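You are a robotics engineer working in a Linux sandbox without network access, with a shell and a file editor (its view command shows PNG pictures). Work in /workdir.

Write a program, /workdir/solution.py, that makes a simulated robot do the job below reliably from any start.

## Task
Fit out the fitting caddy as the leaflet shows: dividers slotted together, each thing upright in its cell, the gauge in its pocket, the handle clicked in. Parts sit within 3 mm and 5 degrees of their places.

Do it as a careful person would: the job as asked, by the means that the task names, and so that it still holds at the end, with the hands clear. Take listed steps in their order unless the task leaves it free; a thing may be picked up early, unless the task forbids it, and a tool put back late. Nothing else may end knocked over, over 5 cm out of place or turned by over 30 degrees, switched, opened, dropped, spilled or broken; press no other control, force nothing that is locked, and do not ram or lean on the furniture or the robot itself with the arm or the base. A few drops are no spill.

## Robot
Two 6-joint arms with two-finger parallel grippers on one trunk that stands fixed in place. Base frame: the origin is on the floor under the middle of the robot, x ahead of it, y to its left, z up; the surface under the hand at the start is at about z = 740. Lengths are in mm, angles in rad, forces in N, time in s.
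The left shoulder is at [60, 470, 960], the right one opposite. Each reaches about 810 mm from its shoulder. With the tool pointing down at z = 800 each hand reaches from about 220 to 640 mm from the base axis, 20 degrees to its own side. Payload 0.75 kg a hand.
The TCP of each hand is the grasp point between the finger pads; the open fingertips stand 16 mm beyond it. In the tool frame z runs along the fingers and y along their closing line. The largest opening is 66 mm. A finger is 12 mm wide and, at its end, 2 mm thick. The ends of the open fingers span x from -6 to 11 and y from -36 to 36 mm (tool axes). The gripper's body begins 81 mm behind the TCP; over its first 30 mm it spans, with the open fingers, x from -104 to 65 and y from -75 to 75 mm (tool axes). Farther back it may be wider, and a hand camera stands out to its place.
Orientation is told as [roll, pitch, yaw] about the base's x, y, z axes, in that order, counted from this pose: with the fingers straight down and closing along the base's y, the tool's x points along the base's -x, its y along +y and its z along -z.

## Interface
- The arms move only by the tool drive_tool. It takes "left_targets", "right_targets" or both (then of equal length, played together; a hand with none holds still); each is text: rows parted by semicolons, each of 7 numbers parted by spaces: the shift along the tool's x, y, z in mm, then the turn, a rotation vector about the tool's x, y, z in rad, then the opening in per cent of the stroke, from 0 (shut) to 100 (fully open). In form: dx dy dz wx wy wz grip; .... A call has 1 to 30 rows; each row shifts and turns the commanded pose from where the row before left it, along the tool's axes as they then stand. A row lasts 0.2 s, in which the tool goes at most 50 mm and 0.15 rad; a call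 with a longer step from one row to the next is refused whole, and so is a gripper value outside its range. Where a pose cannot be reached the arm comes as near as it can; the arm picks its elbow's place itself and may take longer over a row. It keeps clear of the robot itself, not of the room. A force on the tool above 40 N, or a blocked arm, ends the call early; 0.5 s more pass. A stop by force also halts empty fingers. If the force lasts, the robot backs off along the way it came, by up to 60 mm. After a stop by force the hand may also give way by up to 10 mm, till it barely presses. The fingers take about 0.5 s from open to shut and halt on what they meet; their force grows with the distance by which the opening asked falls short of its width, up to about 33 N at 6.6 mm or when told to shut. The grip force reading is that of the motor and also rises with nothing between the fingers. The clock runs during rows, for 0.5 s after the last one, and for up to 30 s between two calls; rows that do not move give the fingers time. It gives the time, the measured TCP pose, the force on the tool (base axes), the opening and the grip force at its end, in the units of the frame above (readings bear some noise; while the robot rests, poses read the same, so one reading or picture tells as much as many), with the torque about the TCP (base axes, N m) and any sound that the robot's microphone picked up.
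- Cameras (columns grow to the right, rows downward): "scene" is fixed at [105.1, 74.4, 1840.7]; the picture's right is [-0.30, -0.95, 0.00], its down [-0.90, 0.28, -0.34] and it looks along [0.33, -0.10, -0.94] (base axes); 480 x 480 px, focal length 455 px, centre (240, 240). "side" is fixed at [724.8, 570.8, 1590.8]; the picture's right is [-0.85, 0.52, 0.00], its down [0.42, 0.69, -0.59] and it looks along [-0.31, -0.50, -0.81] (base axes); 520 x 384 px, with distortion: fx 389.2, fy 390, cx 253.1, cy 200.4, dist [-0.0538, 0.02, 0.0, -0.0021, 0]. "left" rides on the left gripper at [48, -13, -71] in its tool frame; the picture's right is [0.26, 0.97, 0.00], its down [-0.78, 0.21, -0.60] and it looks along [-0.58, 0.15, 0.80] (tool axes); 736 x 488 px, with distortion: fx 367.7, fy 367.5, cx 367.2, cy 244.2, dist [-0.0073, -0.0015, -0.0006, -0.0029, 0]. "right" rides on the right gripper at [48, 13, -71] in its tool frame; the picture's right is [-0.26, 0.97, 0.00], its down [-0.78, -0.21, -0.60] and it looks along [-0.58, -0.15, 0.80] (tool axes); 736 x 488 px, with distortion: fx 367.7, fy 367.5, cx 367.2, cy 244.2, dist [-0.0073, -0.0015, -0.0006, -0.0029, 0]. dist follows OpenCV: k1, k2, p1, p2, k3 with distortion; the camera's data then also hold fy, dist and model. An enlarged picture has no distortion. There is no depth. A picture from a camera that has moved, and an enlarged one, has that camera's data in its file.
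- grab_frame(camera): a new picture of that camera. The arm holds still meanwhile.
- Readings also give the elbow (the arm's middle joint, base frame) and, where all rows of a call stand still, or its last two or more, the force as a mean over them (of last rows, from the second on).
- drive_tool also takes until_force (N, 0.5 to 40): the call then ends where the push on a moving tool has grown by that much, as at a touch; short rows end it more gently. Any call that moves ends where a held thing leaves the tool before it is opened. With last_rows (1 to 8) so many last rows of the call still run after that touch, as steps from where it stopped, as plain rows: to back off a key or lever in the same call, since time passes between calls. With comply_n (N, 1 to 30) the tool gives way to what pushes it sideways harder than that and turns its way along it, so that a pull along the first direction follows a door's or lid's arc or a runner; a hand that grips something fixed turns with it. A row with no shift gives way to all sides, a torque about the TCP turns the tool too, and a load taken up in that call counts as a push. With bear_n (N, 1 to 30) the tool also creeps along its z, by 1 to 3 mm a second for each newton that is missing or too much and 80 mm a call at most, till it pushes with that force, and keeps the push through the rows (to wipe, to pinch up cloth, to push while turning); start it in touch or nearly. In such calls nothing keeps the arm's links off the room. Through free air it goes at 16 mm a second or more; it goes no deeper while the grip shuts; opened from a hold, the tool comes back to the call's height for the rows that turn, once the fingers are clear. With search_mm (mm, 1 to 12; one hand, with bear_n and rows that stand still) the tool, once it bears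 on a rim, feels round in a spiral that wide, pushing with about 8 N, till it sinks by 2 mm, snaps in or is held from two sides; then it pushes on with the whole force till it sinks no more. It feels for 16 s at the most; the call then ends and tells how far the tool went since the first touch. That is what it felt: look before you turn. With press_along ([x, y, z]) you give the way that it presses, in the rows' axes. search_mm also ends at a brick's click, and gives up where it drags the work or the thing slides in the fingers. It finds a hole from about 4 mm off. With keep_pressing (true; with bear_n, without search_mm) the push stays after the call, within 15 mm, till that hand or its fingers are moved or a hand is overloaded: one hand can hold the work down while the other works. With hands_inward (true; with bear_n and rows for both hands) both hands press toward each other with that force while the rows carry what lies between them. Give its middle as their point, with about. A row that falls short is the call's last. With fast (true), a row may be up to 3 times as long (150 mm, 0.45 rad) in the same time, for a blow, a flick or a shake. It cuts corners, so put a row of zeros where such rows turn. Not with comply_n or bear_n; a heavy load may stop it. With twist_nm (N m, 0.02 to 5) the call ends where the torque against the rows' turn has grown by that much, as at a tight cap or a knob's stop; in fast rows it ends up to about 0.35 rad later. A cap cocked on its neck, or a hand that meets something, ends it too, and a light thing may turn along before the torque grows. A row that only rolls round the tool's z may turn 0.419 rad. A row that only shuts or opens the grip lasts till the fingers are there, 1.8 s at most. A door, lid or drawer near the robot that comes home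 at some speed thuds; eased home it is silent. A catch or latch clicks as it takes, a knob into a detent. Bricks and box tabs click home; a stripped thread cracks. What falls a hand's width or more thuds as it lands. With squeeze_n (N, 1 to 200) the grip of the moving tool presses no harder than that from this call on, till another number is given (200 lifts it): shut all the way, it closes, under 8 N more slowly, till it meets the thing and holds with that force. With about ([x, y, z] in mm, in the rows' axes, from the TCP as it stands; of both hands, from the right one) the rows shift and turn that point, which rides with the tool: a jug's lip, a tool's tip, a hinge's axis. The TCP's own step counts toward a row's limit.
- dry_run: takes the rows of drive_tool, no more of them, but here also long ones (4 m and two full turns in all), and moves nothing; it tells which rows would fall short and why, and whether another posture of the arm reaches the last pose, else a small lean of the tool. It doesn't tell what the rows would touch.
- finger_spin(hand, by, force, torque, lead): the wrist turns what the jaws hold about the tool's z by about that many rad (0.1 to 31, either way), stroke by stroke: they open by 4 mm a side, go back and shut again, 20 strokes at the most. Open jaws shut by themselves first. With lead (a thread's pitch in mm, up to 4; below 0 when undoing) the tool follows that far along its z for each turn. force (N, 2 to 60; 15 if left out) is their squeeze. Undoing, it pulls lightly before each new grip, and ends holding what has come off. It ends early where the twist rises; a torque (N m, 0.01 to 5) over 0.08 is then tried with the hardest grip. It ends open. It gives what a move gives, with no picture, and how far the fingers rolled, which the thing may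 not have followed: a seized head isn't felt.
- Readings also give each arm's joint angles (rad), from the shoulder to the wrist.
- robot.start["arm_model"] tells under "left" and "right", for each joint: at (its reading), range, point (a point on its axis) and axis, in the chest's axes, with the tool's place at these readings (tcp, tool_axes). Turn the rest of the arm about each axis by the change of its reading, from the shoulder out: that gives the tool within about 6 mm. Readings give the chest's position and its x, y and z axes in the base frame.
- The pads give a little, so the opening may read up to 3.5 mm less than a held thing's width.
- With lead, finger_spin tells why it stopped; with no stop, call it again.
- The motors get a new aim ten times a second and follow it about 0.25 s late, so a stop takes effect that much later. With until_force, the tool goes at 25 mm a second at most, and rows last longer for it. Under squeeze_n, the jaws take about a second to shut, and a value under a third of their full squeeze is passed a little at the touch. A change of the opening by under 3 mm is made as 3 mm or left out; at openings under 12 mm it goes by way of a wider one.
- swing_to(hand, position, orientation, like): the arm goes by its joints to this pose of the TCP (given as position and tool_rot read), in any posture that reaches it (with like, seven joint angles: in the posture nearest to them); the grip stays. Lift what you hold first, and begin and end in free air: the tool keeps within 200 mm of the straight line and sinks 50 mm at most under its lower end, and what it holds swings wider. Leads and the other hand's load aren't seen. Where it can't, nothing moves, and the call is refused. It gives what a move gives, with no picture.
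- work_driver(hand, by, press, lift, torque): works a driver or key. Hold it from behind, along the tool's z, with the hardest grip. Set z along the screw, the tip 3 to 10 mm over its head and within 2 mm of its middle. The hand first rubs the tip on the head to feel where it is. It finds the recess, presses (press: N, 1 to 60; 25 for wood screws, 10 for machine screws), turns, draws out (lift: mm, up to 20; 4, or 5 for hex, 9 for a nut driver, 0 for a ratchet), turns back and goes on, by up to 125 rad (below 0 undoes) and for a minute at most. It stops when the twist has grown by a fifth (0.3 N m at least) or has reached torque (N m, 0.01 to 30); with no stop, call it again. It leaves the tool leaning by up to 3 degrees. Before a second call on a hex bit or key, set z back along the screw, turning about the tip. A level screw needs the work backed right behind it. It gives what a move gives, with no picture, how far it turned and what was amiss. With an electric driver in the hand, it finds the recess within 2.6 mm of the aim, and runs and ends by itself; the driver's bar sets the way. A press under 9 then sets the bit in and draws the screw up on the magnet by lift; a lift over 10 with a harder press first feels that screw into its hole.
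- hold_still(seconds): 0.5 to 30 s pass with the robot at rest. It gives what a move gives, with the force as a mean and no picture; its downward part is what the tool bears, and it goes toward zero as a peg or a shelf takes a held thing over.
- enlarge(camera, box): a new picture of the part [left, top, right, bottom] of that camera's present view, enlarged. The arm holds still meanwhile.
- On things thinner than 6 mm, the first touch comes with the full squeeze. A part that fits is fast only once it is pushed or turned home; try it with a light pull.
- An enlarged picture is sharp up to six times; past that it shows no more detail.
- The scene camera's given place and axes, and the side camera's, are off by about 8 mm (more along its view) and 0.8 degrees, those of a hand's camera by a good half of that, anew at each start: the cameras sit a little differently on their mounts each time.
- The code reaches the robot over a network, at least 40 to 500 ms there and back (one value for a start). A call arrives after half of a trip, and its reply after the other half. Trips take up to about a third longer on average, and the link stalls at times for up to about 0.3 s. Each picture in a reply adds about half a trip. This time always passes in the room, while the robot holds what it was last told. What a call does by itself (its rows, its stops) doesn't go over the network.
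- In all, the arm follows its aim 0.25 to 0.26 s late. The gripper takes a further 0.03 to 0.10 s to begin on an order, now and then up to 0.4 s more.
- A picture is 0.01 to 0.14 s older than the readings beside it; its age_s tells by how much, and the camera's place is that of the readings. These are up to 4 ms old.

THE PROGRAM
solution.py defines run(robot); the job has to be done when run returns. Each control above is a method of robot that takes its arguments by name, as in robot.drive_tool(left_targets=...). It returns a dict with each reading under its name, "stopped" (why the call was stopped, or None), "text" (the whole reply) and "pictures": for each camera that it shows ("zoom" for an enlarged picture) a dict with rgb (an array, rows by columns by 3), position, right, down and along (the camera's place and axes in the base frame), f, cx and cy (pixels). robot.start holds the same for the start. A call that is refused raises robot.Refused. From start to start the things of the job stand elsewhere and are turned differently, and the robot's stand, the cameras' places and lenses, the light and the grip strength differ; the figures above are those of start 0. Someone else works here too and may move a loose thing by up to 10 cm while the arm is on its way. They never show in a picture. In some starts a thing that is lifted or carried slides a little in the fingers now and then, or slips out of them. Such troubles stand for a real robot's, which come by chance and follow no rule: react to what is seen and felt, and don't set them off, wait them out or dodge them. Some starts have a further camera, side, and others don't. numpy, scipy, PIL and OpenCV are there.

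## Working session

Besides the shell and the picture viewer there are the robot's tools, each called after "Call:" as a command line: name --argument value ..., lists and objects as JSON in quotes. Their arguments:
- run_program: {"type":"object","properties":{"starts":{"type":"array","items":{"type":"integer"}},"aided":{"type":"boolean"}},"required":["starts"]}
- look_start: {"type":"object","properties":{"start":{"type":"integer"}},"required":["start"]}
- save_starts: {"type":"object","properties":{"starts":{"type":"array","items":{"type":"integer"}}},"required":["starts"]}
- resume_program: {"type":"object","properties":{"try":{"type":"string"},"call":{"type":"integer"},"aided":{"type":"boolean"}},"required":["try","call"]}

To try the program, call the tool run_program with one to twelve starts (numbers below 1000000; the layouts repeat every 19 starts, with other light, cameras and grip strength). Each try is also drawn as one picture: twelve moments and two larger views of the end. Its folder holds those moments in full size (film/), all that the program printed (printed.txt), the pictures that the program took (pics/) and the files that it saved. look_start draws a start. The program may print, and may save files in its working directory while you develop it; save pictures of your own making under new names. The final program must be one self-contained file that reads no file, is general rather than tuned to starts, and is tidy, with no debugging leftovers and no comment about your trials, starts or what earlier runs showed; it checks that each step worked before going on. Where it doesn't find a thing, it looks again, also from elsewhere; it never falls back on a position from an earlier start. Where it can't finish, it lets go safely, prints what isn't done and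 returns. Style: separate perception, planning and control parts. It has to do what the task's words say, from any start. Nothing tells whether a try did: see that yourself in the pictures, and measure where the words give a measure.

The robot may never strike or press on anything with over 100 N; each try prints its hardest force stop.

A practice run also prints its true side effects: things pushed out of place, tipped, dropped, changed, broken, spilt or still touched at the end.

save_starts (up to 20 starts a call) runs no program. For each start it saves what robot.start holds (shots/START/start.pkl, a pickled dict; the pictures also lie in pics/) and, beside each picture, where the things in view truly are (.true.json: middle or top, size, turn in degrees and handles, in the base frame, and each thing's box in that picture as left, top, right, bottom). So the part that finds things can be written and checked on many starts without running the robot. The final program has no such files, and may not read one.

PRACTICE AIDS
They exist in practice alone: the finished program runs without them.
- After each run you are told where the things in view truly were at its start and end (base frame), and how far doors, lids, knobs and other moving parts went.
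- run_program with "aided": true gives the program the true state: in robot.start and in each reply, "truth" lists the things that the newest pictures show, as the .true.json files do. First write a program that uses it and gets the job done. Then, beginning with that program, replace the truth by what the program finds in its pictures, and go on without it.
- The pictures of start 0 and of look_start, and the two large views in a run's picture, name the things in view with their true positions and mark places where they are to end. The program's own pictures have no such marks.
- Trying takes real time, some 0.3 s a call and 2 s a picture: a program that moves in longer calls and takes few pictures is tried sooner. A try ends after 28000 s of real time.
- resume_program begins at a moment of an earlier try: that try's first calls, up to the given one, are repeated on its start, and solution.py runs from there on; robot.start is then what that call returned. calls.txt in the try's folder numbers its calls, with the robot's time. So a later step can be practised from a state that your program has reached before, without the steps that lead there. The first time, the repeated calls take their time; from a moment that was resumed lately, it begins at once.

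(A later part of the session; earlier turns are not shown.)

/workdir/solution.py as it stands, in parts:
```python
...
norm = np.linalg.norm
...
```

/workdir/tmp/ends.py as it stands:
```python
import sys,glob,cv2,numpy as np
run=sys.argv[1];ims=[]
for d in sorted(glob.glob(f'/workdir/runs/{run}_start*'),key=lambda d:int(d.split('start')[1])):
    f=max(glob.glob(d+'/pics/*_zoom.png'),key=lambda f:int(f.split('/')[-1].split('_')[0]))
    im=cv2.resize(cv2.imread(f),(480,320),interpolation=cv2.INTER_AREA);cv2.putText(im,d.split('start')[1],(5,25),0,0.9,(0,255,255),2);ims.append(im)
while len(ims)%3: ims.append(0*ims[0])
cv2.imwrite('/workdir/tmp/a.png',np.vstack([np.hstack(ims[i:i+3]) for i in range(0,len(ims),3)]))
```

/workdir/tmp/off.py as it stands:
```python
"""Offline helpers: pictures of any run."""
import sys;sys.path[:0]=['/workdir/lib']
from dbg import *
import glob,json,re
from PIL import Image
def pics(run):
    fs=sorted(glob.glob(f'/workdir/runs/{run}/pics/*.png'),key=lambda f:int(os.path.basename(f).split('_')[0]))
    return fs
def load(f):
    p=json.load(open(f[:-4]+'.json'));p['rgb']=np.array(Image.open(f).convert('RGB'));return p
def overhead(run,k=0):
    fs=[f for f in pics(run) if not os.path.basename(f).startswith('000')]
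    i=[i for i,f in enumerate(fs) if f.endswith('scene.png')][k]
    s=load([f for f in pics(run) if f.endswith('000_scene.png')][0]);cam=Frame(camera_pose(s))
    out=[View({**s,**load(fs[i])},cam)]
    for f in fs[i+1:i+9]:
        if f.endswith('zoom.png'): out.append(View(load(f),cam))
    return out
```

Call:
run_program --starts '[96,97,98,99,100,101,102,103,104,105]'

```text
start 96: the program ran to its end; ended at 1487 s after 727 calls; force stops 0; side effects: none; picture: runs/040_start96/film.png
truly, at the start (base frame, mm): fitting caddy middle [402.0, 47.0, 758.0], turned -92.0 degrees; long divider middle [555.0, 300.0, 760.0], turned -87.0 degrees; long divider middle [681.0, 307.0, 760.0], turned -87.0 degrees; short divider middle [513.0, 298.0, 760.0], turned -87.0 degrees; short divider middle [597.0, 302.0, 760.0], turned -87.0 degrees; short divider middle [639.0, 305.0, 760.0], turned -87.0 degrees; hem gauge middle [471.0, 295.0, 762.0], turned -87.0 degrees; thread reel middle [535.0, -151.0, 767.0], turned 120.0 degrees; thread reel middle [505.0, -234.0, 767.0], turned -74.0 degrees; thread reel middle [553.0, -448.0, 767.0], turned 138.0 degrees; thread reel middle [343.0, -261.0, 767.0], turned 129.0 degrees; thread reel middle [439.0, -166.0, 767.0], turned 27.0 degrees; thread reel middle [618.0, -328.0, 767.0], turned -140.0 degrees; needle case middle [540.0, -75.0, 768.0], turned -117.0 degrees; button pot middle [348.0, -326.0, 764.0], turned 166.0 degrees; pincushion middle [455.0, -354.0, 765.0], turned 44.0 degrees
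truly, at the end (base frame, mm): fitting caddy middle [402.0, 47.0, 758.0], turned -92.0 degrees; long divider middle [381.0, 48.0, 760.0], turned -92.0 degrees; long divider middle [432.0, 46.0, 760.0], turned -92.0 degrees; short divider middle [409.0, 99.0, 760.0], turned -2.0 degrees; short divider middle [407.0, 46.0, 760.0], turned -2.0 degrees; short divider middle [405.0, -5.0, 760.0], turned -2.0 degrees; hem gauge middle [314.0, 50.0, 778.0], turned -92.0 degrees; thread reel middle [462.0, 123.0, 773.0], turned -167.0 degrees; thread reel middle [460.0, 72.0, 773.0], turned -16.0 degrees; thread reel middle [457.0, 19.0, 773.0], turned -179.0 degrees; thread reel middle [454.0, -34.0, 773.0], turned 125.0 degrees; thread reel middle [409.0, 127.0, 773.0], turned 115.0 degrees; thread reel middle [408.0, 73.0, 773.0], turned -97.0 degrees; needle case middle [407.0, 22.0, 775.0], turned -120.0 degrees; button pot middle [403.0, -31.0, 770.0], turned 180.0 degrees; pincushion middle [358.0, 126.0, 771.0], turned 132.0 degrees
The caddy is fitted out.

start 97: the program ran to its end; ended at 1467 s after 792 calls; force stops 0; side effects: none; picture: runs/040_start97/film.png
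truly, at the start (base frame, mm): fitting caddy middle [412.0, 59.0, 758.0], turned -79.0 degrees; long divider middle [428.0, 351.0, 760.0], turned -93.0 degrees; long divider middle [554.0, 343.0, 760.0], turned -93.0 degrees; short divider middle [386.0, 353.0, 760.0], turned -93.0 degrees; short divider middle [470.0, 348.0, 760.0], turned -93.0 degrees; short divider middle [512.0, 346.0, 760.0], turned -93.0 degrees; hem gauge middle [344.0, 356.0, 762.0], turned -93.0 degrees; thread reel middle [630.0, -432.0, 767.0], turned -121.0 degrees; thread reel middle [615.0, -120.0, 767.0], turned 39.0 degrees; thread reel middle [623.0, -311.0, 767.0], turned -133.0 degrees; thread reel middle [502.0, -134.0, 767.0], turned 121.0 degrees; thread reel middle [453.0, -288.0, 767.0], turned 143.0 degrees; thread reel middle [427.0, -405.0, 767.0], turned -30.0 degrees; needle case middle [335.0, -417.0, 768.0], turned -84.0 degrees; button pot middle [540.0, -237.0, 764.0], turned -27.0 degrees; pincushion middle [399.0, -161.0, 765.0], turned 91.0 degrees
truly, at the end (base frame, mm): fitting caddy middle [411.0, 58.0, 758.0], turned -79.0 degrees; long divider middle [391.0, 55.0, 760.0], turned -79.0 degrees; long divider middle [442.0, 64.0, 760.0], turned -79.0 degrees; short divider middle [407.0, 110.0, 760.0], turned 11.0 degrees; short divider middle [417.0, 59.0, 760.0], turned 11.0 degrees; short divider middle [427.0, 8.0, 760.0], turned 11.0 degrees; hem gauge middle [325.0, 41.0, 778.0], turned -79.0 degrees; thread reel middle [453.0, 145.0, 773.0], turned -21.0 degrees; thread reel middle [462.0, 94.0, 773.0], turned 65.0 degrees; thread reel middle [473.0, 44.0, 773.0], turned -92.0 degrees; thread reel middle [483.0, -7.0, 773.0], turned 132.0 degrees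; thread reel middle [403.0, 136.0, 773.0], turned 78.0 degrees; thread reel middle [411.0, 86.0, 773.0], turned -65.0 degrees; needle case middle [421.0, 36.0, 775.0], turned -102.0 degrees; button pot middle [431.0, -17.0, 770.0], turned -1.0 degrees; pincushion middle [351.0, 127.0, 771.0], turned 43.0 degrees
The caddy is fitted out.

start 98: the program ran to its end; ended at 2194 s after 1010 calls; force stops 0; side effects: none; picture: runs/040_start98/film.png
truly, at the start (base frame, mm): fitting caddy middle [447.0, 79.0, 758.0], turned -81.0 degrees; long divider middle [485.0, 361.0, 760.0], turned -81.0 degrees; long divider middle [609.0, 381.0, 760.0], turned -81.0 degrees; short divider middle [443.0, 354.0, 760.0], turned -81.0 degrees; short divider middle [526.0, 367.0, 760.0], turned -81.0 degrees; short divider middle [568.0, 374.0, 760.0], turned -81.0 degrees; hem gauge middle [402.0, 347.0, 762.0], turned -81.0 degrees; thread reel middle [574.0, -387.0, 767.0], turned -103.0 degrees; thread reel middle [606.0, -149.0, 767.0], turned -94.0 degrees; thread reel middle [373.0, -390.0, 767.0], turned 123.0 degrees; thread reel middle [310.0, -135.0, 767.0], turned -103.0 degrees; thread reel middle [592.0, -250.0, 767.0], turned 156.0 degrees; thread reel middle [313.0, -200.0, 767.0], turned 118.0 degrees; needle case middle [523.0, -240.0, 768.0], turned -152.0 degrees; button pot middle [404.0, -465.0, 764.0], turned 86.0 degrees; pincushion middle [398.0, -150.0, 765.0], turned -2.0 degrees
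truly, at the end (base frame, mm): fitting caddy middle [446.0, 79.0, 758.0], turned -81.0 degrees; long divider middle [425.0, 76.0, 760.0], turned -81.0 degrees; long divider middle [477.0, 84.0, 760.0], turned -81.0 degrees; short divider middle [443.0, 131.0, 760.0], turned 9.0 degrees; short divider middle [451.0, 80.0, 760.0], turned 9.0 degrees; short divider middle [459.0, 29.0, 760.0], turned -171.0 degrees; hem gauge middle [360.0, 65.0, 778.0], turned -81.0 degrees; thread reel middle [490.0, 164.0, 773.0], turned -65.0 degrees; thread reel middle [498.0, 112.0, 773.0], turned -86.0 degrees; thread reel middle [507.0, 61.0, 773.0], turned -169.0 degrees; thread reel middle [514.0, 10.0, 773.0], turned -81.0 degrees; thread reel middle [440.0, 157.0, 773.0], turned 180.0 degrees; thread reel middle [448.0, 107.0, 773.0], turned -134.0 degrees; needle case middle [456.0, 53.0, 775.0], turned -143.0 degrees; button pot middle [464.0, 3.0, 770.0], turned -178.0 degrees; pincushion middle [389.0, 148.0, 771.0], turned 37.0 degrees
The caddy is fitted out.

start 99: the program ran to its end; ended at 1802 s after 913 calls; force stops 0; side effects: none; picture: runs/040_start99/film.png
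truly, at the start (base frame, mm): fitting caddy middle [363.0, 118.0, 758.0], turned 105.0 degrees; long divider middle [394.0, 444.0, 760.0], turned -101.0 degrees; long divider middle [518.0, 421.0, 760.0], turned -101.0 degrees; short divider middle [353.0, 452.0, 760.0], turned -101.0 degrees; short divider middle [435.0, 436.0, 760.0], turned -101.0 degrees; short divider middle [477.0, 428.0, 760.0], turned -101.0 degrees; hem gauge middle [311.0, 459.0, 762.0], turned -101.0 degrees; thread reel middle [414.0, -75.0, 767.0], turned 28.0 degrees; thread reel middle [383.0, -152.0, 767.0], turned -58.0 degrees; thread reel middle [559.0, -117.0, 767.0], turned 137.0 degrees; thread reel middle [575.0, -346.0, 767.0], turned 99.0 degrees; thread reel middle [285.0, -141.0, 767.0], turned 25.0 degrees; thread reel middle [500.0, -328.0, 767.0], turned -9.0 degrees; needle case middle [430.0, -288.0, 768.0], turned -119.0 degrees; button pot middle [649.0, -345.0, 764.0], turned -51.0 degrees; pincushion middle [613.0, -202.0, 765.0], turned -90.0 degrees
truly, at the end (base frame, mm): fitting caddy middle [364.0, 118.0, 758.0], turned 105.0 degrees; long divider middle [384.0, 123.0, 760.0], turned 105.0 degrees; long divider middle [334.0, 109.0, 760.0], turned 105.0 degrees; short divider middle [372.0, 65.0, 760.0], turned -165.0 degrees; short divider middle [359.0, 116.0, 760.0], turned -165.0 degrees; short divider middle [345.0, 166.0, 760.0], turned -165.0 degrees; hem gauge middle [449.0, 141.0, 778.0], turned 105.0 degrees; thread reel middle [330.0, 29.0, 773.0], turned 43.0 degrees; thread reel middle [316.0, 76.0, 773.0], turned -42.0 degrees; thread reel middle [302.0, 127.0, 773.0], turned 168.0 degrees; thread reel middle [289.0, 179.0, 773.0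], turned 114.0 degrees; thread reel middle [378.0, 42.0, 773.0], turned 26.0 degrees; thread reel middle [366.0, 92.0, 773.0], turned 6.0 degrees; needle case middle [352.0, 141.0, 775.0], turned -14.0 degrees; button pot middle [339.0, 191.0, 770.0], turned 25.0 degrees; pincushion middle [428.0, 54.0, 771.0], turned -14.0 degrees
The caddy is fitted out.

start 100: the program ran to its end; ended at 1628 s after 753 calls; force stops 0; side effects: none; picture: runs/040_start100/film.png
truly, at the start (base frame, mm): fitting caddy middle [485.0, 11.0, 758.0], turned -94.0 degrees; long divider middle [532.0, 288.0, 760.0], turned -73.0 degrees; long divider middle [653.0, 324.0, 760.0], turned -73.0 degrees; short divider middle [492.0, 276.0, 760.0], turned -73.0 degrees; short divider middle [572.0, 300.0, 760.0], turned -73.0 degrees; short divider middle [613.0, 312.0, 760.0], turned -73.0 degrees; hem gauge middle [452.0, 264.0, 762.0], turned -73.0 degrees; thread reel middle [379.0, -396.0, 767.0], turned 166.0 degrees; thread reel middle [366.0, -181.0, 767.0], turned -147.0 degrees; thread reel middle [633.0, -154.0, 767.0], turned 9.0 degrees; thread reel middle [649.0, -416.0, 767.0], turned -53.0 degrees; thread reel middle [398.0, -299.0, 767.0], turned 140.0 degrees; thread reel middle [566.0, -322.0, 767.0], turned -168.0 degrees; needle case middle [507.0, -270.0, 768.0], turned 176.0 degrees; button pot middle [462.0, -478.0, 764.0], turned -104.0 degrees; pincushion middle [537.0, -444.0, 765.0], turned 119.0 degrees
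truly, at the end (base frame, mm): fitting caddy middle [485.0, 11.0, 758.0], turned -95.0 degrees; long divider middle [465.0, 12.0, 760.0], turned -95.0 degrees; long divider middle [516.0, 8.0, 760.0], turned -95.0 degrees; short divider middle [495.0, 62.0, 760.0], turned -5.0 degrees; short divider middle [490.0, 10.0, 760.0], turned -5.0 degrees; short divider middle [486.0, -41.0, 760.0], turned -5.0 degrees; hem gauge middle [398.0, 19.0, 778.0], turned -95.0 degrees; thread reel middle [549.0, 83.0, 773.0], turned -168.0 degrees; thread reel middle [543.0, 32.0, 773.0], turned -47.0 degrees; thread reel middle [540.0, -19.0, 773.0], turned 20.0 degrees; thread reel middle [536.0, -71.0, 773.0], turned -14.0 degrees; thread reel middle [495.0, 88.0, 773.0], turned -90.0 degrees; thread reel middle [493.0, 36.0, 773.0], turned -144.0 degrees; needle case middle [489.0, -16.0, 775.0], turned -158.0 degrees; button pot middle [485.0, -67.0, 770.0], turned -64.0 degrees; pincushion middle [446.0, 91.0, 771.0], turned -112.0 degrees
The caddy is fitted out.

start 101: the program ran to its end; ended at 2096 s after 913 calls; force stops 0; side effects: none; picture: runs/040_start101/film.png
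truly, at the start (base frame, mm): fitting caddy middle [435.0, 82.0, 758.0], turned 90.0 degrees; long divider middle [501.0, 386.0, 760.0], turned -111.0 degrees; long divider middle [618.0, 340.0, 760.0], turned -111.0 degrees; short divider middle [462.0, 401.0, 760.0], turned -111.0 degrees; short divider middle [540.0, 371.0, 760.0], turned -111.0 degrees; short divider middle [579.0, 355.0, 760.0], turned -111.0 degrees; hem gauge middle [423.0, 416.0, 762.0], turned -111.0 degrees; thread reel middle [475.0, -342.0, 767.0], turned 22.0 degrees; thread reel middle [555.0, -387.0, 767.0], turned -30.0 degrees; thread reel middle [353.0, -170.0, 767.0], turned -40.0 degrees; thread reel middle [397.0, -103.0, 767.0], turned -117.0 degrees; thread reel middle [335.0, -399.0, 767.0], turned -91.0 degrees; thread reel middle [597.0, -224.0, 767.0], turned 85.0 degrees; needle case middle [504.0, -181.0, 768.0], turned 166.0 degrees; button pot middle [395.0, -234.0, 764.0], turned -98.0 degrees; pincushion middle [393.0, -364.0, 765.0], turned -95.0 degrees
truly, at the end (base frame, mm): fitting caddy middle [437.0, 82.0, 758.0], turned 90.0 degrees; long divider middle [458.0, 82.0, 760.0], turned 90.0 degrees; long divider middle [406.0, 82.0, 760.0], turned -90.0 degrees; short divider middle [432.0, 30.0, 760.0], turned 180.0 degrees; short divider middle [432.0, 82.0, 760.0], turned 180.0 degrees; short divider middle [432.0, 134.0, 760.0], turned 180.0 degrees; hem gauge middle [525.0, 82.0, 778.0], turned 90.0 degrees; thread reel middle [381.0, 5.0, 773.0], turned 54.0 degrees; thread reel middle [381.0, 57.0, 773.0], turned 16.0 degrees; thread reel middle [380.0, 108.0, 773.0], turned -68.0 degrees; thread reel middle [380.0, 159.0, 773.0], turned 170.0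 degrees; thread reel middle [432.0, 5.0, 773.0], turned -105.0 degrees; thread reel middle [433.0, 57.0, 773.0], turned 102.0 degrees; needle case middle [433.0, 108.0, 775.0], turned -133.0 degrees; button pot middle [434.0, 160.0, 770.0], turned -157.0 degrees; pincushion middle [483.0, 4.0, 771.0], turned -170.0 degrees
The caddy is fitted out.

start 102: the program ran to its end; ended at 2031 s after 903 calls; force stops 0; side effects: none; picture: runs/040_start102/film.png
truly, at the start (base frame, mm): fitting caddy middle [415.0, 133.0, 758.0], turned -93.0 degrees; long divider middle [493.0, 432.0, 760.0], turned -107.0 degrees; long divider middle [614.0, 396.0, 760.0], turned -107.0 degrees; short divider middle [453.0, 445.0, 760.0], turned -107.0 degrees; short divider middle [533.0, 420.0, 760.0], turned -107.0 degrees; short divider middle [573.0, 408.0, 760.0], turned -107.0 degrees; hem gauge middle [413.0, 457.0, 762.0], turned -107.0 degrees; thread reel middle [250.0, -406.0, 767.0], turned -100.0 degrees; thread reel middle [453.0, -91.0, 767.0], turned -160.0 degrees; thread reel middle [318.0, -169.0, 767.0], turned -144.0 degrees; thread reel middle [400.0, -430.0, 767.0], turned 69.0 degrees; thread reel middle [273.0, -96.0, 767.0], turned -98.0 degrees; thread reel middle [597.0, -346.0, 767.0], turned -172.0 degrees; needle case middle [525.0, -217.0, 768.0], turned -35.0 degrees; button pot middle [513.0, -80.0, 764.0], turned -8.0 degrees; pincushion middle [406.0, -317.0, 765.0], turned -111.0 degrees
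truly, at the end (base frame, mm): fitting caddy middle [415.0, 133.0, 758.0], turned -93.0 degrees; long divider middle [394.0, 134.0, 760.0], turned 87.0 degrees; long divider middle [445.0, 131.0, 760.0], turned 87.0 degrees; short divider middle [422.0, 185.0, 760.0], turned 176.0 degrees; short divider middle [420.0, 133.0, 760.0], turned 177.0 degrees; short divider middle [417.0, 81.0, 760.0], turned 177.0 degrees; hem gauge middle [327.0, 139.0, 778.0], turned 87.0 degrees; thread reel middle [476.0, 207.0, 773.0], turned -30.0 degrees; thread reel middle [473.0, 156.0, 773.0], turned -59.0 degrees; thread reel middle [471.0, 104.0, 773.0], turned -42.0 degrees; thread reel middle [467.0, 52.0, 773.0], turned 20.0 degrees; thread reel middle [425.0, 210.0, 773.0], turned -72.0 degrees; thread reel middle [421.0, 158.0, 773.0], turned -86.0 degrees; needle case middle [419.0, 107.0, 775.0], turned -39.0 degrees; button pot middle [415.0, 55.0, 770.0], turned -12.0 degrees; pincushion middle [373.0, 213.0, 771.0], turned -69.0 degrees
The caddy is fitted out.

start 103: the program ran to its end; ended at 1630 s after 735 calls; force stops 0; side effects: none; picture: runs/040_start103/film.png
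truly, at the start (base frame, mm): fitting caddy middle [444.0, -15.0, 758.0], turned -91.0 degrees; long divider middle [398.0, 247.0, 760.0], turned -69.0 degrees; long divider middle [516.0, 292.0, 760.0], turned -69.0 degrees; short divider middle [359.0, 232.0, 760.0], turned -69.0 degrees; short divider middle [437.0, 262.0, 760.0], turned -69.0 degrees; short divider middle [477.0, 277.0, 760.0], turned -69.0 degrees; hem gauge middle [320.0, 217.0, 762.0], turned -69.0 degrees; thread reel middle [433.0, -417.0, 767.0], turned -46.0 degrees; thread reel middle [469.0, -302.0, 767.0], turned -161.0 degrees; thread reel middle [620.0, -556.0, 767.0], turned -93.0 degrees; thread reel middle [593.0, -458.0, 767.0], turned 97.0 degrees; thread reel middle [337.0, -216.0, 767.0], turned -83.0 degrees; thread reel middle [442.0, -209.0, 767.0], turned -179.0 degrees; needle case middle [634.0, -220.0, 768.0], turned -38.0 degrees; button pot middle [670.0, -468.0, 764.0], turned 108.0 degrees; pincushion middle [564.0, -384.0, 765.0], turned -76.0 degrees
truly, at the end (base frame, mm): fitting caddy middle [444.0, -16.0, 758.0], turned -90.0 degrees; long divider middle [424.0, -15.0, 760.0], turned -90.0 degrees; long divider middle [476.0, -16.0, 760.0], turned -90.0 degrees; short divider middle [450.0, 36.0, 760.0], turned 0.0 degrees; short divider middle [449.0, -16.0, 760.0], turned -1.0 degrees; short divider middle [449.0, -68.0, 760.0], turned 0.0 degrees; hem gauge middle [357.0, -16.0, 778.0], turned -90.0 degrees; thread reel middle [503.0, 62.0, 773.0], turned -106.0 degrees; thread reel middle [501.0, 10.0, 773.0], turned -175.0 degrees; thread reel middle [503.0, -42.0, 773.0], turned -34.0 degrees; thread reel middle [501.0, -94.0, 773.0], turned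 142.0 degrees; thread reel middle [450.0, 63.0, 773.0], turned -129.0 degrees; thread reel middle [449.0, 12.0, 773.0], turned -165.0 degrees; needle case middle [450.0, -42.0, 774.0], turned -8.0 degrees; button pot middle [450.0, -93.0, 770.0], turned 152.0 degrees; pincushion middle [399.0, 63.0, 771.0], turned -46.0 degrees
The caddy is fitted out.

start 104: the program ran to its end; ended at 1776 s after 971 calls; force stops 1, the hardest at 40 N; side effects: none; picture: runs/040_start104/film.png
truly, at the start (base frame, mm): fitting caddy middle [417.0, 117.0, 758.0], turned -91.0 degrees; long divider middle [434.0, 405.0, 760.0], turned -80.0 degrees; long divider middle [558.0, 426.0, 760.0], turned -80.0 degrees; short divider middle [392.0, 397.0, 760.0], turned -80.0 degrees; short divider middle [475.0, 412.0, 760.0], turned -80.0 degrees; short divider middle [517.0, 419.0, 760.0], turned -80.0 degrees; hem gauge middle [351.0, 390.0, 762.0], turned -80.0 degrees; thread reel middle [442.0, -236.0, 767.0], turned 150.0 degrees; thread reel middle [286.0, -289.0, 767.0], turned 59.0 degrees; thread reel middle [464.0, -317.0, 767.0], turned -175.0 degrees; thread reel middle [390.0, -416.0, 767.0], turned -134.0 degrees; thread reel middle [514.0, -222.0, 767.0], turned -86.0 degrees; thread reel middle [583.0, -354.0, 767.0], turned -4.0 degrees; needle case middle [439.0, -143.0, 768.0], turned -100.0 degrees; button pot middle [598.0, -88.0, 764.0], turned -100.0 degrees; pincushion middle [600.0, -271.0, 765.0], turned -176.0 degrees
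truly, at the end (base frame, mm): fitting caddy middle [417.0, 117.0, 758.0], turned -91.0 degrees; long divider middle [397.0, 117.0, 760.0], turned -91.0 degrees; long divider middle [448.0, 116.0, 760.0], turned -91.0 degrees; short divider middle [423.0, 169.0, 760.0], turned -1.0 degrees; short divider middle [422.0, 117.0, 760.0], turned -1.0 degrees; short divider middle [421.0, 64.0, 760.0], turned -1.0 degrees; hem gauge middle [329.0, 119.0, 778.0], turned -91.0 degrees; thread reel middle [476.0, 194.0, 773.0], turned -165.0 degrees; thread reel middle [475.0, 141.0, 773.0], turned 89.0 degrees; thread reel middle [473.0, 89.0, 773.0], turned -131.0 degrees; thread reel middle [473.0, 38.0, 773.0], turned -179.0 degrees; thread reel middle [423.0, 194.0, 773.0], turned -40.0 degrees; thread reel middle [423.0, 142.0, 773.0], turned 57.0 degrees; needle case middle [423.0, 90.0, 775.0], turned -101.0 degrees; button pot middle [422.0, 40.0, 770.0], turned -87.0 degrees; pincushion middle [372.0, 195.0, 771.0], turned -131.0 degrees
Trying again: the left arm was stopped: stopped in row 1 (left hand): the force on the tool passed its limit at 40 N (the readings are from after the stop); the commanded pose is now the measured one.
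The caddy is fitted out.

start 105: the program ran to its end; ended at 1813 s after 885 calls; force stops 0; side effects: none; picture: runs/040_start105/film.png
truly, at the start (base frame, mm): fitting caddy middle [429.0, 59.0, 758.0], turned -91.0 degrees; long divider middle [514.0, 318.0, 760.0], turned -68.0 degrees; long divider middle [631.0, 366.0, 760.0], turned -68.0 degrees; short divider middle [475.0, 303.0, 760.0], turned -68.0 degrees; short divider middle [553.0, 334.0, 760.0], turned -68.0 degrees; short divider middle [592.0, 350.0, 760.0], turned -68.0 degrees; hem gauge middle [436.0, 287.0, 762.0], turned -68.0 degrees; thread reel middle [502.0, -472.0, 767.0], turned -63.0 degrees; thread reel middle [353.0, -302.0, 767.0], turned -52.0 degrees; thread reel middle [574.0, -311.0, 767.0], turned -140.0 degrees; thread reel middle [470.0, -145.0, 767.0], turned -90.0 degrees; thread reel middle [440.0, -208.0, 767.0], turned -23.0 degrees; thread reel middle [370.0, -371.0, 767.0], turned 45.0 degrees; needle case middle [539.0, -219.0, 768.0], turned -17.0 degrees; button pot middle [466.0, -316.0, 764.0], turned -176.0 degrees; pincushion middle [500.0, -386.0, 765.0], turned 172.0 degrees
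truly, at the end (base frame, mm): fitting caddy middle [429.0, 58.0, 758.0], turned -91.0 degrees; long divider middle [408.0, 59.0, 760.0], turned -91.0 degrees; long divider middle [461.0, 57.0, 760.0], turned -91.0 degrees; short divider middle [435.0, 110.0, 760.0], turned -1.0 degrees; short divider middle [435.0, 58.0, 760.0], turned -1.0 degrees; short divider middle [434.0, 6.0, 760.0], turned -1.0 degrees; hem gauge middle [342.0, 60.0, 778.0], turned -91.0 degrees; thread reel middle [488.0, 135.0, 773.0], turned 11.0 degrees; thread reel middle [486.0, 84.0, 773.0], turned -23.0 degrees; thread reel middle [484.0, 33.0, 773.0], turned -113.0 degrees; thread reel middle [485.0, -20.0, 773.0], turned -77.0 degrees; thread reel middle [436.0, 135.0, 773.0], turned 20.0 degrees; thread reel middle [435.0, 84.0, 773.0], turned -17.0 degrees; needle case middle [434.0, 31.0, 775.0], turned -3.0 degrees; button pot middle [433.0, -19.0, 770.0], turned -146.0 degrees; pincushion middle [383.0, 136.0, 771.0], turned -134.0 degrees
The caddy is fitted out.
```

```bash
cd /workdir; cmp solution.py runs/040_start96/solution.py && cmp solution.py runs/039_start86/solution.py && echo "same file in both runs"; cat > tmp/meas2.py <<'E'
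import numpy as np
D={96:"402 47 -92|381 48 432 46 409 99 407 46 405 -5 314 50 462 123 460 72 457 19 454 -34 409 127 408 73 407 22 403 -31 358 126",
97:"411 58 -79|391 55 442 64 407 110 417 59 427 8 325 41 453 145 462 94 473 44 483 -7 403 136 411 86 421 36 431 -17 351 127",
98:"446 79 -81|425 76 477 84 443 131 451 80 459 29 360 65 490 164 498 112 507 61 514 10 440 157 448 107 456 53 464 3 389 148",
99:"364 118 105|384 123 334 109 372 65 359 116 345 166 449 141 330 29 316 76 302 127 289 179 378 42 366 92 352 141 339 191 428 54",
100:"485 11 -95|465 12 516 8 495 62 490 10 486 -41 398 19 549 83 543 32 540 -19 536 -71 495 88 493 36 489 -16 485 -67 446 91",
101:"437 82 90|458 82 406 82 432 30 432 82 432 134 525 82 381 5 381 57 380 108 380 159 432 5 433 57 433 108 434 160 483 4",
102:"415 133 -93|394 134 445 131 422 185 420 133 417 81 327 139 476 207 473 156 471 104 467 52 425 210 421 158 419 107 415 55 373 213",
103:"444 -16 -90|424 -15 476 -16 450 36 449 -16 449 -68 357 -16 503 62 501 10 503 -42 501 -94 450 63 449 12 450 -42 450 -93 399 63",
104:"417 117 -91|397 117 448 116 423 169 422 117 421 64 329 119 476 194 475 141 473 89 473 38 423 194 423 142 423 90 422 40 372 195",
105:"429 58 -91|408 59 461 57 435 110 435 58 434 6 342 60 488 135 486 84 484 33 485 -20 436 135 435 84 434 31 433 -19 383 136"}
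P=np.array([(0,-26),(0,26),(-52,0),(0,0),(52,0),(0,-93.1)]+[(x,y) for y in (52,0,-52) for x in (-78,-26,26,78)][:9],float)
for s,t in D.items():
    c,r=t.split('|');c=np.array(c.split(),float);Q=np.array(r.split(),float).reshape(-1,2)
    a=np.radians(c[2]);R=np.array([[np.cos(a),-np.sin(a)],[np.sin(a),np.cos(a)]])
    e=(Q-c[:2])@R+[0,-5]-P;d=np.linalg.norm(e,axis=1)
    print(s,'dividers %.1f gauge %.1f things %.1f'%(d[:5].max(),d[5],d[6:].max()),d[6:].round(1))
E
python tmp/meas2.py; ls runs/040_start104; OMP_NUM_THREADS=1 python tmp/ends.py 040; cat tmp/seq.py
```

```text
same file in both runs
96 dividers 1.0 gauge 0.1 things 2.5 [0.3 1.  1.1 2.5 2.3 0.2 1.5 1.3 0.6]
97 dividers 1.2 gauge 0.5 things 2.6 [1.  0.4 1.3 1.4 2.  1.5 2.6 0.6 1.7]
98 dividers 0.6 gauge 1.0 things 1.9 [1.  1.6 1.4 1.  1.3 1.9 1.5 0.9 1.8]
99 dividers 1.6 gauge 0.2 things 2.2 [1.4 2.2 1.4 0.5 1.5 0.4 0.9 1.  1.8]
100 dividers 1.2 gauge 0.8 things 2.1 [0.8 1.1 1.  1.2 1.8 0.9 1.4 1.8 2.1]
101 dividers 0.0 gauge 0.1 things 2.0 [1.4 1.4 0.  1.  1.  1.4 1.  2.  1. ]
102 dividers 1.0 gauge 1.4 things 1.1 [0.9 0.3 0.4 0.8 1.1 0.8 0.4 0.9 0.9]
103 dividers 1.4 gauge 1.1 things 2.2 [2.  0.  2.  0.  1.4 2.  1.  1.4 2.2]
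104 dividers 1.1 gauge 0.5 things 1.7 [0.6 1.1 1.1 0.4 1.  1.1 1.7 1.7 1. ]
105 dividers 1.1 gauge 1.2 things 2.5 [0.6 1.1 2.5 1.1 1.1 0.6 1.  1.1 0.9]
calls.txt
film
film.png
pics
printed.txt
solution.py
"""montage of pictures of a run: seq.py RUN from to (index in list) [step]"""
from off import *
r=sys.argv[1];fs=pics(r);calls=[l.split() for l in open(f'/workdir/runs/{r}/calls.txt')]
pc=[c for c in calls if c[-1] in('grab_frame','enlarge')];fs=[f for f in fs if not os.path.basename(f).startswith('000')]
assert len(pc)==len(fs),(len(pc),len(fs))
a,b=float(sys.argv[2]),float(sys.argv[3]);ims=[];skip=0
for c,f in zip(pc,fs):
    if f.endswith('scene.png'): skip=8;ov=json.load(open(f[:-4]+'.json'))['position']
    elif f.endswith('zoom.png') and json.load(open(f[:-4]+'.json'))['position'][2]>1600: 
        if len(sys.argv)<6: continue
    if a<=float(c[1])<=b:
        im=cv2.imread(f);im=(255*(im/255.)**.75).astype(np.uint8);im=cv2.resize(im,(736,488));cv2.putText(im,'c%s t%s %s'%(c[0],c[1],os.path.basename(f)),(5,30),0,1,(0,255,255),2);ims.append(im)
n=int(sys.argv[4]) if len(sys.argv)>4 else 4
print(len(ims));mont(ims,'a.png',n,1800/736/n)
```

View /workdir/tmp/a.png

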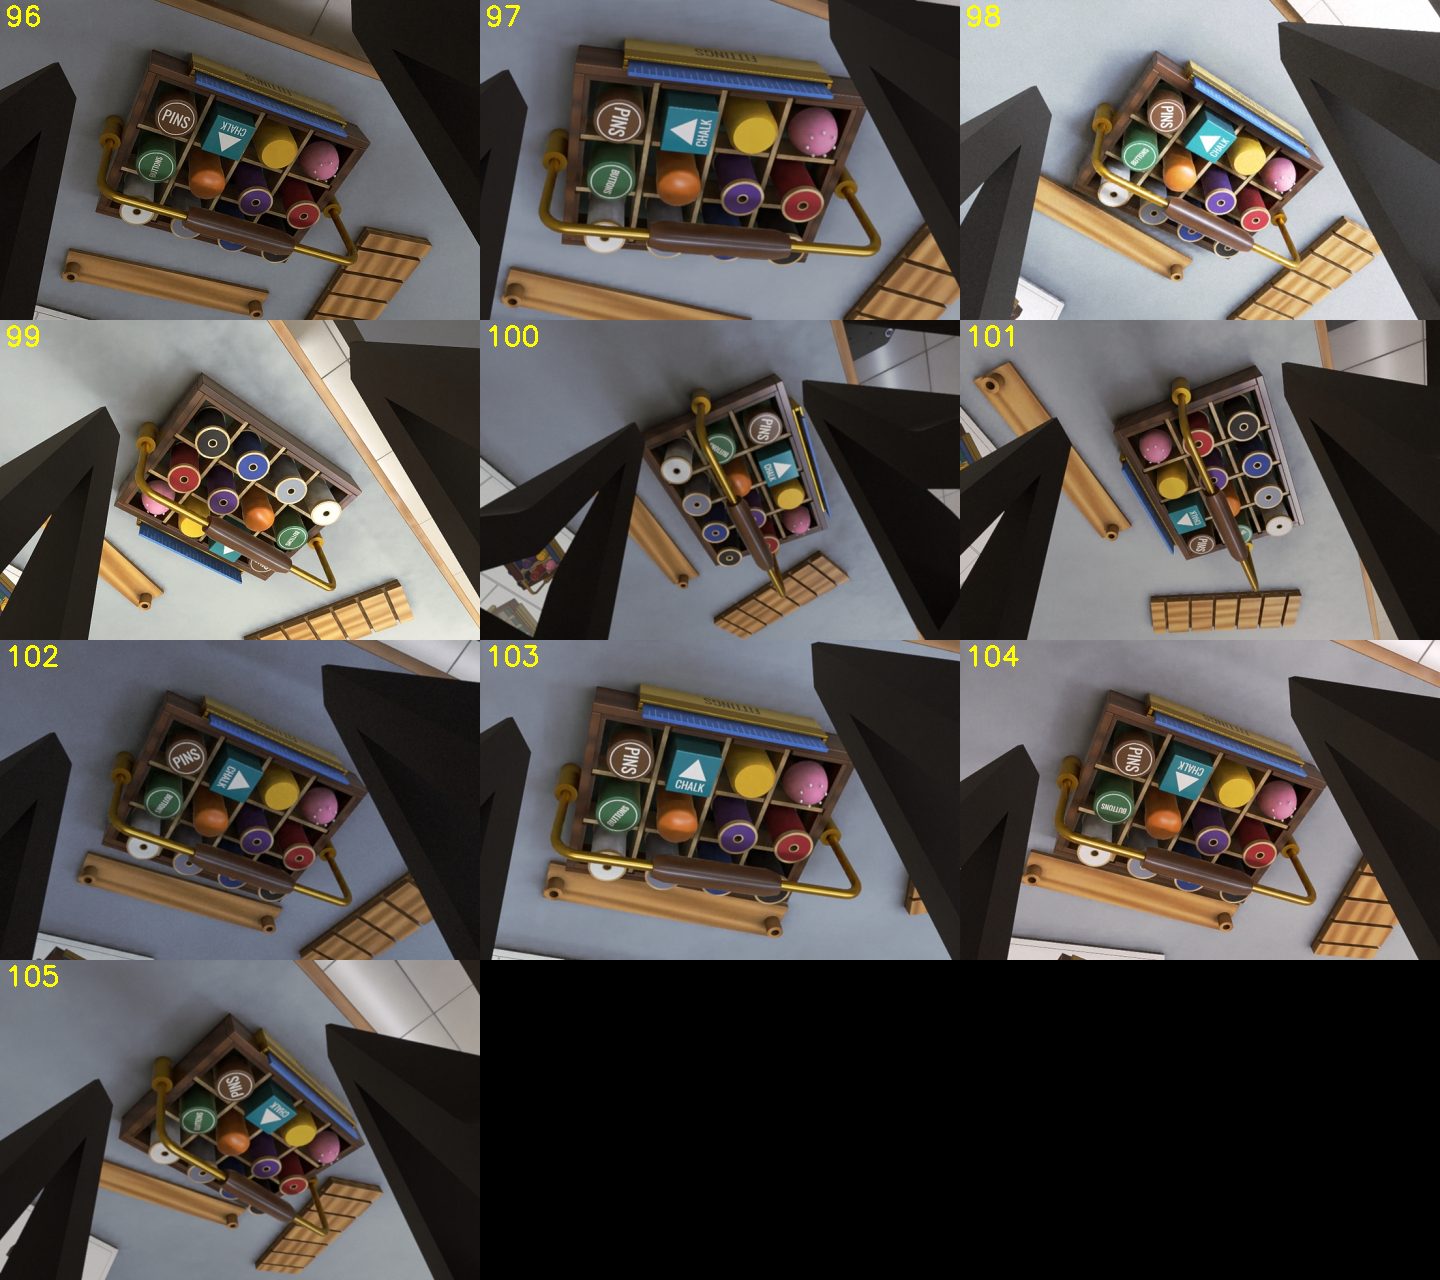

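```bash
cd /workdir && export OMP_NUM_THREADS=1; python - <<'E'
calls=[l.split() for l in open('runs/040_start104/calls.txt')]
print([(c[0],c[1]) for c in calls if c[-1]=='swing_to'])
E
tail -62 runs/040_start104/calls.txt | awk '{printf "%s:%s:%s  ", $1,$2,substr($4,1,5)} END {print ""}'
```

```text
[('1', '2.0'), ('3', '5.3'), ('769', '1381.8')]
910:1661.7:enlar  911:1664.0:drive  912:1664.0:grab_  913:1664.2:enlar  914:1666.8:drive  915:1669.5:drive  916:1669.6:grab_  917:1669.7:enlar  918:1673.5:drive  919:1675.9:drive  920:1677.6:drive  921:1677.7:grab_  922:1679.7:drive  923:1681.3:drive  924:1683.0:drive  925:1683.0:grab_  926:1684.9:drive  927:1687.7:drive  928:1689.8:drive  929:1692.8:drive  930:1694.6:drive  931:1694.9:grab_  932:1695.0:enlar  933:1698.7:drive  934:1701.9:drive  935:1702.0:grab_  936:1702.1:enlar  937:1708.9:drive  938:1709.0:grab_  939:1709.1:enlar  940:1714.2:drive  941:1714.3:grab_  942:1714.4:enlar  943:1717.0:drive  944:1718.2:drive  945:1718.2:grab_  946:1718.3:enlar  947:1721.3:drive  948:1723.9:drive  949:1724.0:grab_  950:1724.1:enlar  951:1727.9:drive  952:1730.3:drive  953:1730.4:grab_  954:1732.8:drive  955:1734.3:drive  956:1735.9:drive  957:1736.0:grab_  958:1738.1:drive  959:1740.1:drive  960:1741.3:drive  961:1742.5:drive  962:1743.7:drive  963:1746.5:drive  964:1751.3:drive  965:1755.7:drive  966:1759.8:drive  967:1764.6:drive  968:1764.7:enlar  969:1764.8:enlar  970:1771.5:drive  971:1776.3:drive  
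```

```bash
cd /workdir && export OMP_NUM_THREADS=1; sed -n 725,775p runs/040_start104/calls.txt | awk '{printf "%s:%s:%s  ", $1,$2,substr($4,1,5)} END {print ""}'; cd tmp && python seq.py 040_start104 1300 1372 4
```

```text
725:1305.9:drive  726:1307.3:drive  727:1308.7:drive  728:1310.1:drive  729:1310.1:grab_  730:1310.3:enlar  731:1312.7:drive  732:1312.7:grab_  733:1312.8:enlar  734:1315.2:drive  735:1318.1:drive  736:1318.2:grab_  737:1318.3:enlar  738:1319.7:enlar  739:1323.2:drive  740:1328.2:drive  741:1333.6:drive  742:1335.4:drive  743:1335.4:grab_  744:1337.8:drive  745:1339.4:drive  746:1341.0:drive  747:1341.1:grab_  748:1343.5:drive  749:1346.3:drive  750:1348.3:drive  751:1351.3:drive  752:1353.1:drive  753:1358.2:drive  754:1358.2:grab_  755:1358.3:enlar  756:1361.9:drive  757:1363.3:drive  758:1364.7:drive  759:1366.1:drive  760:1366.1:grab_  761:1366.2:enlar  762:1369.3:drive  763:1369.4:grab_  764:1369.5:enlar  765:1371.9:drive  766:1374.8:drive  767:1376.6:drive  768:1381.0:drive  769:1381.8:swing  770:1385.2:drive  771:1390.1:drive  772:1393.4:drive  773:1393.5:grab_  774:1393.6:enlar  775:1393.7:enlar  
16
```

View /workdir/tmp/a.png

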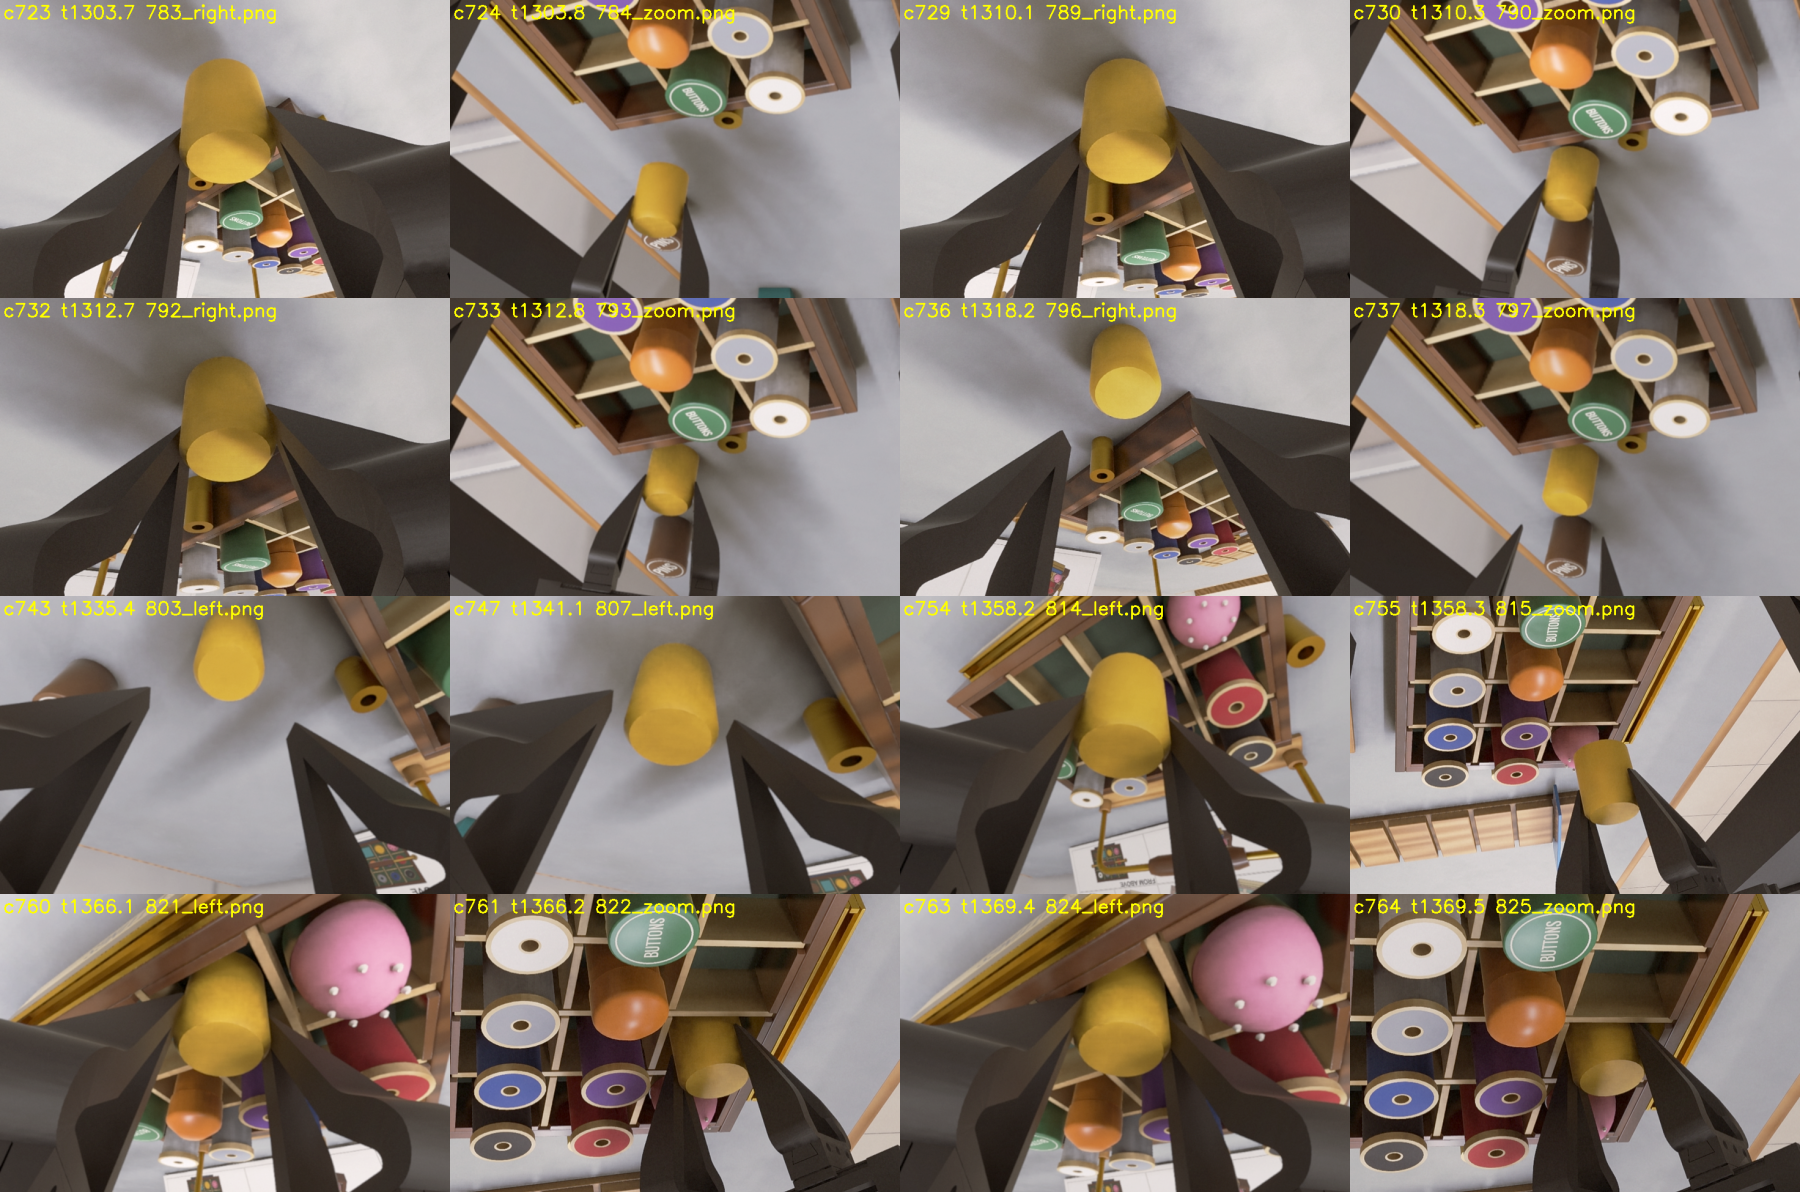

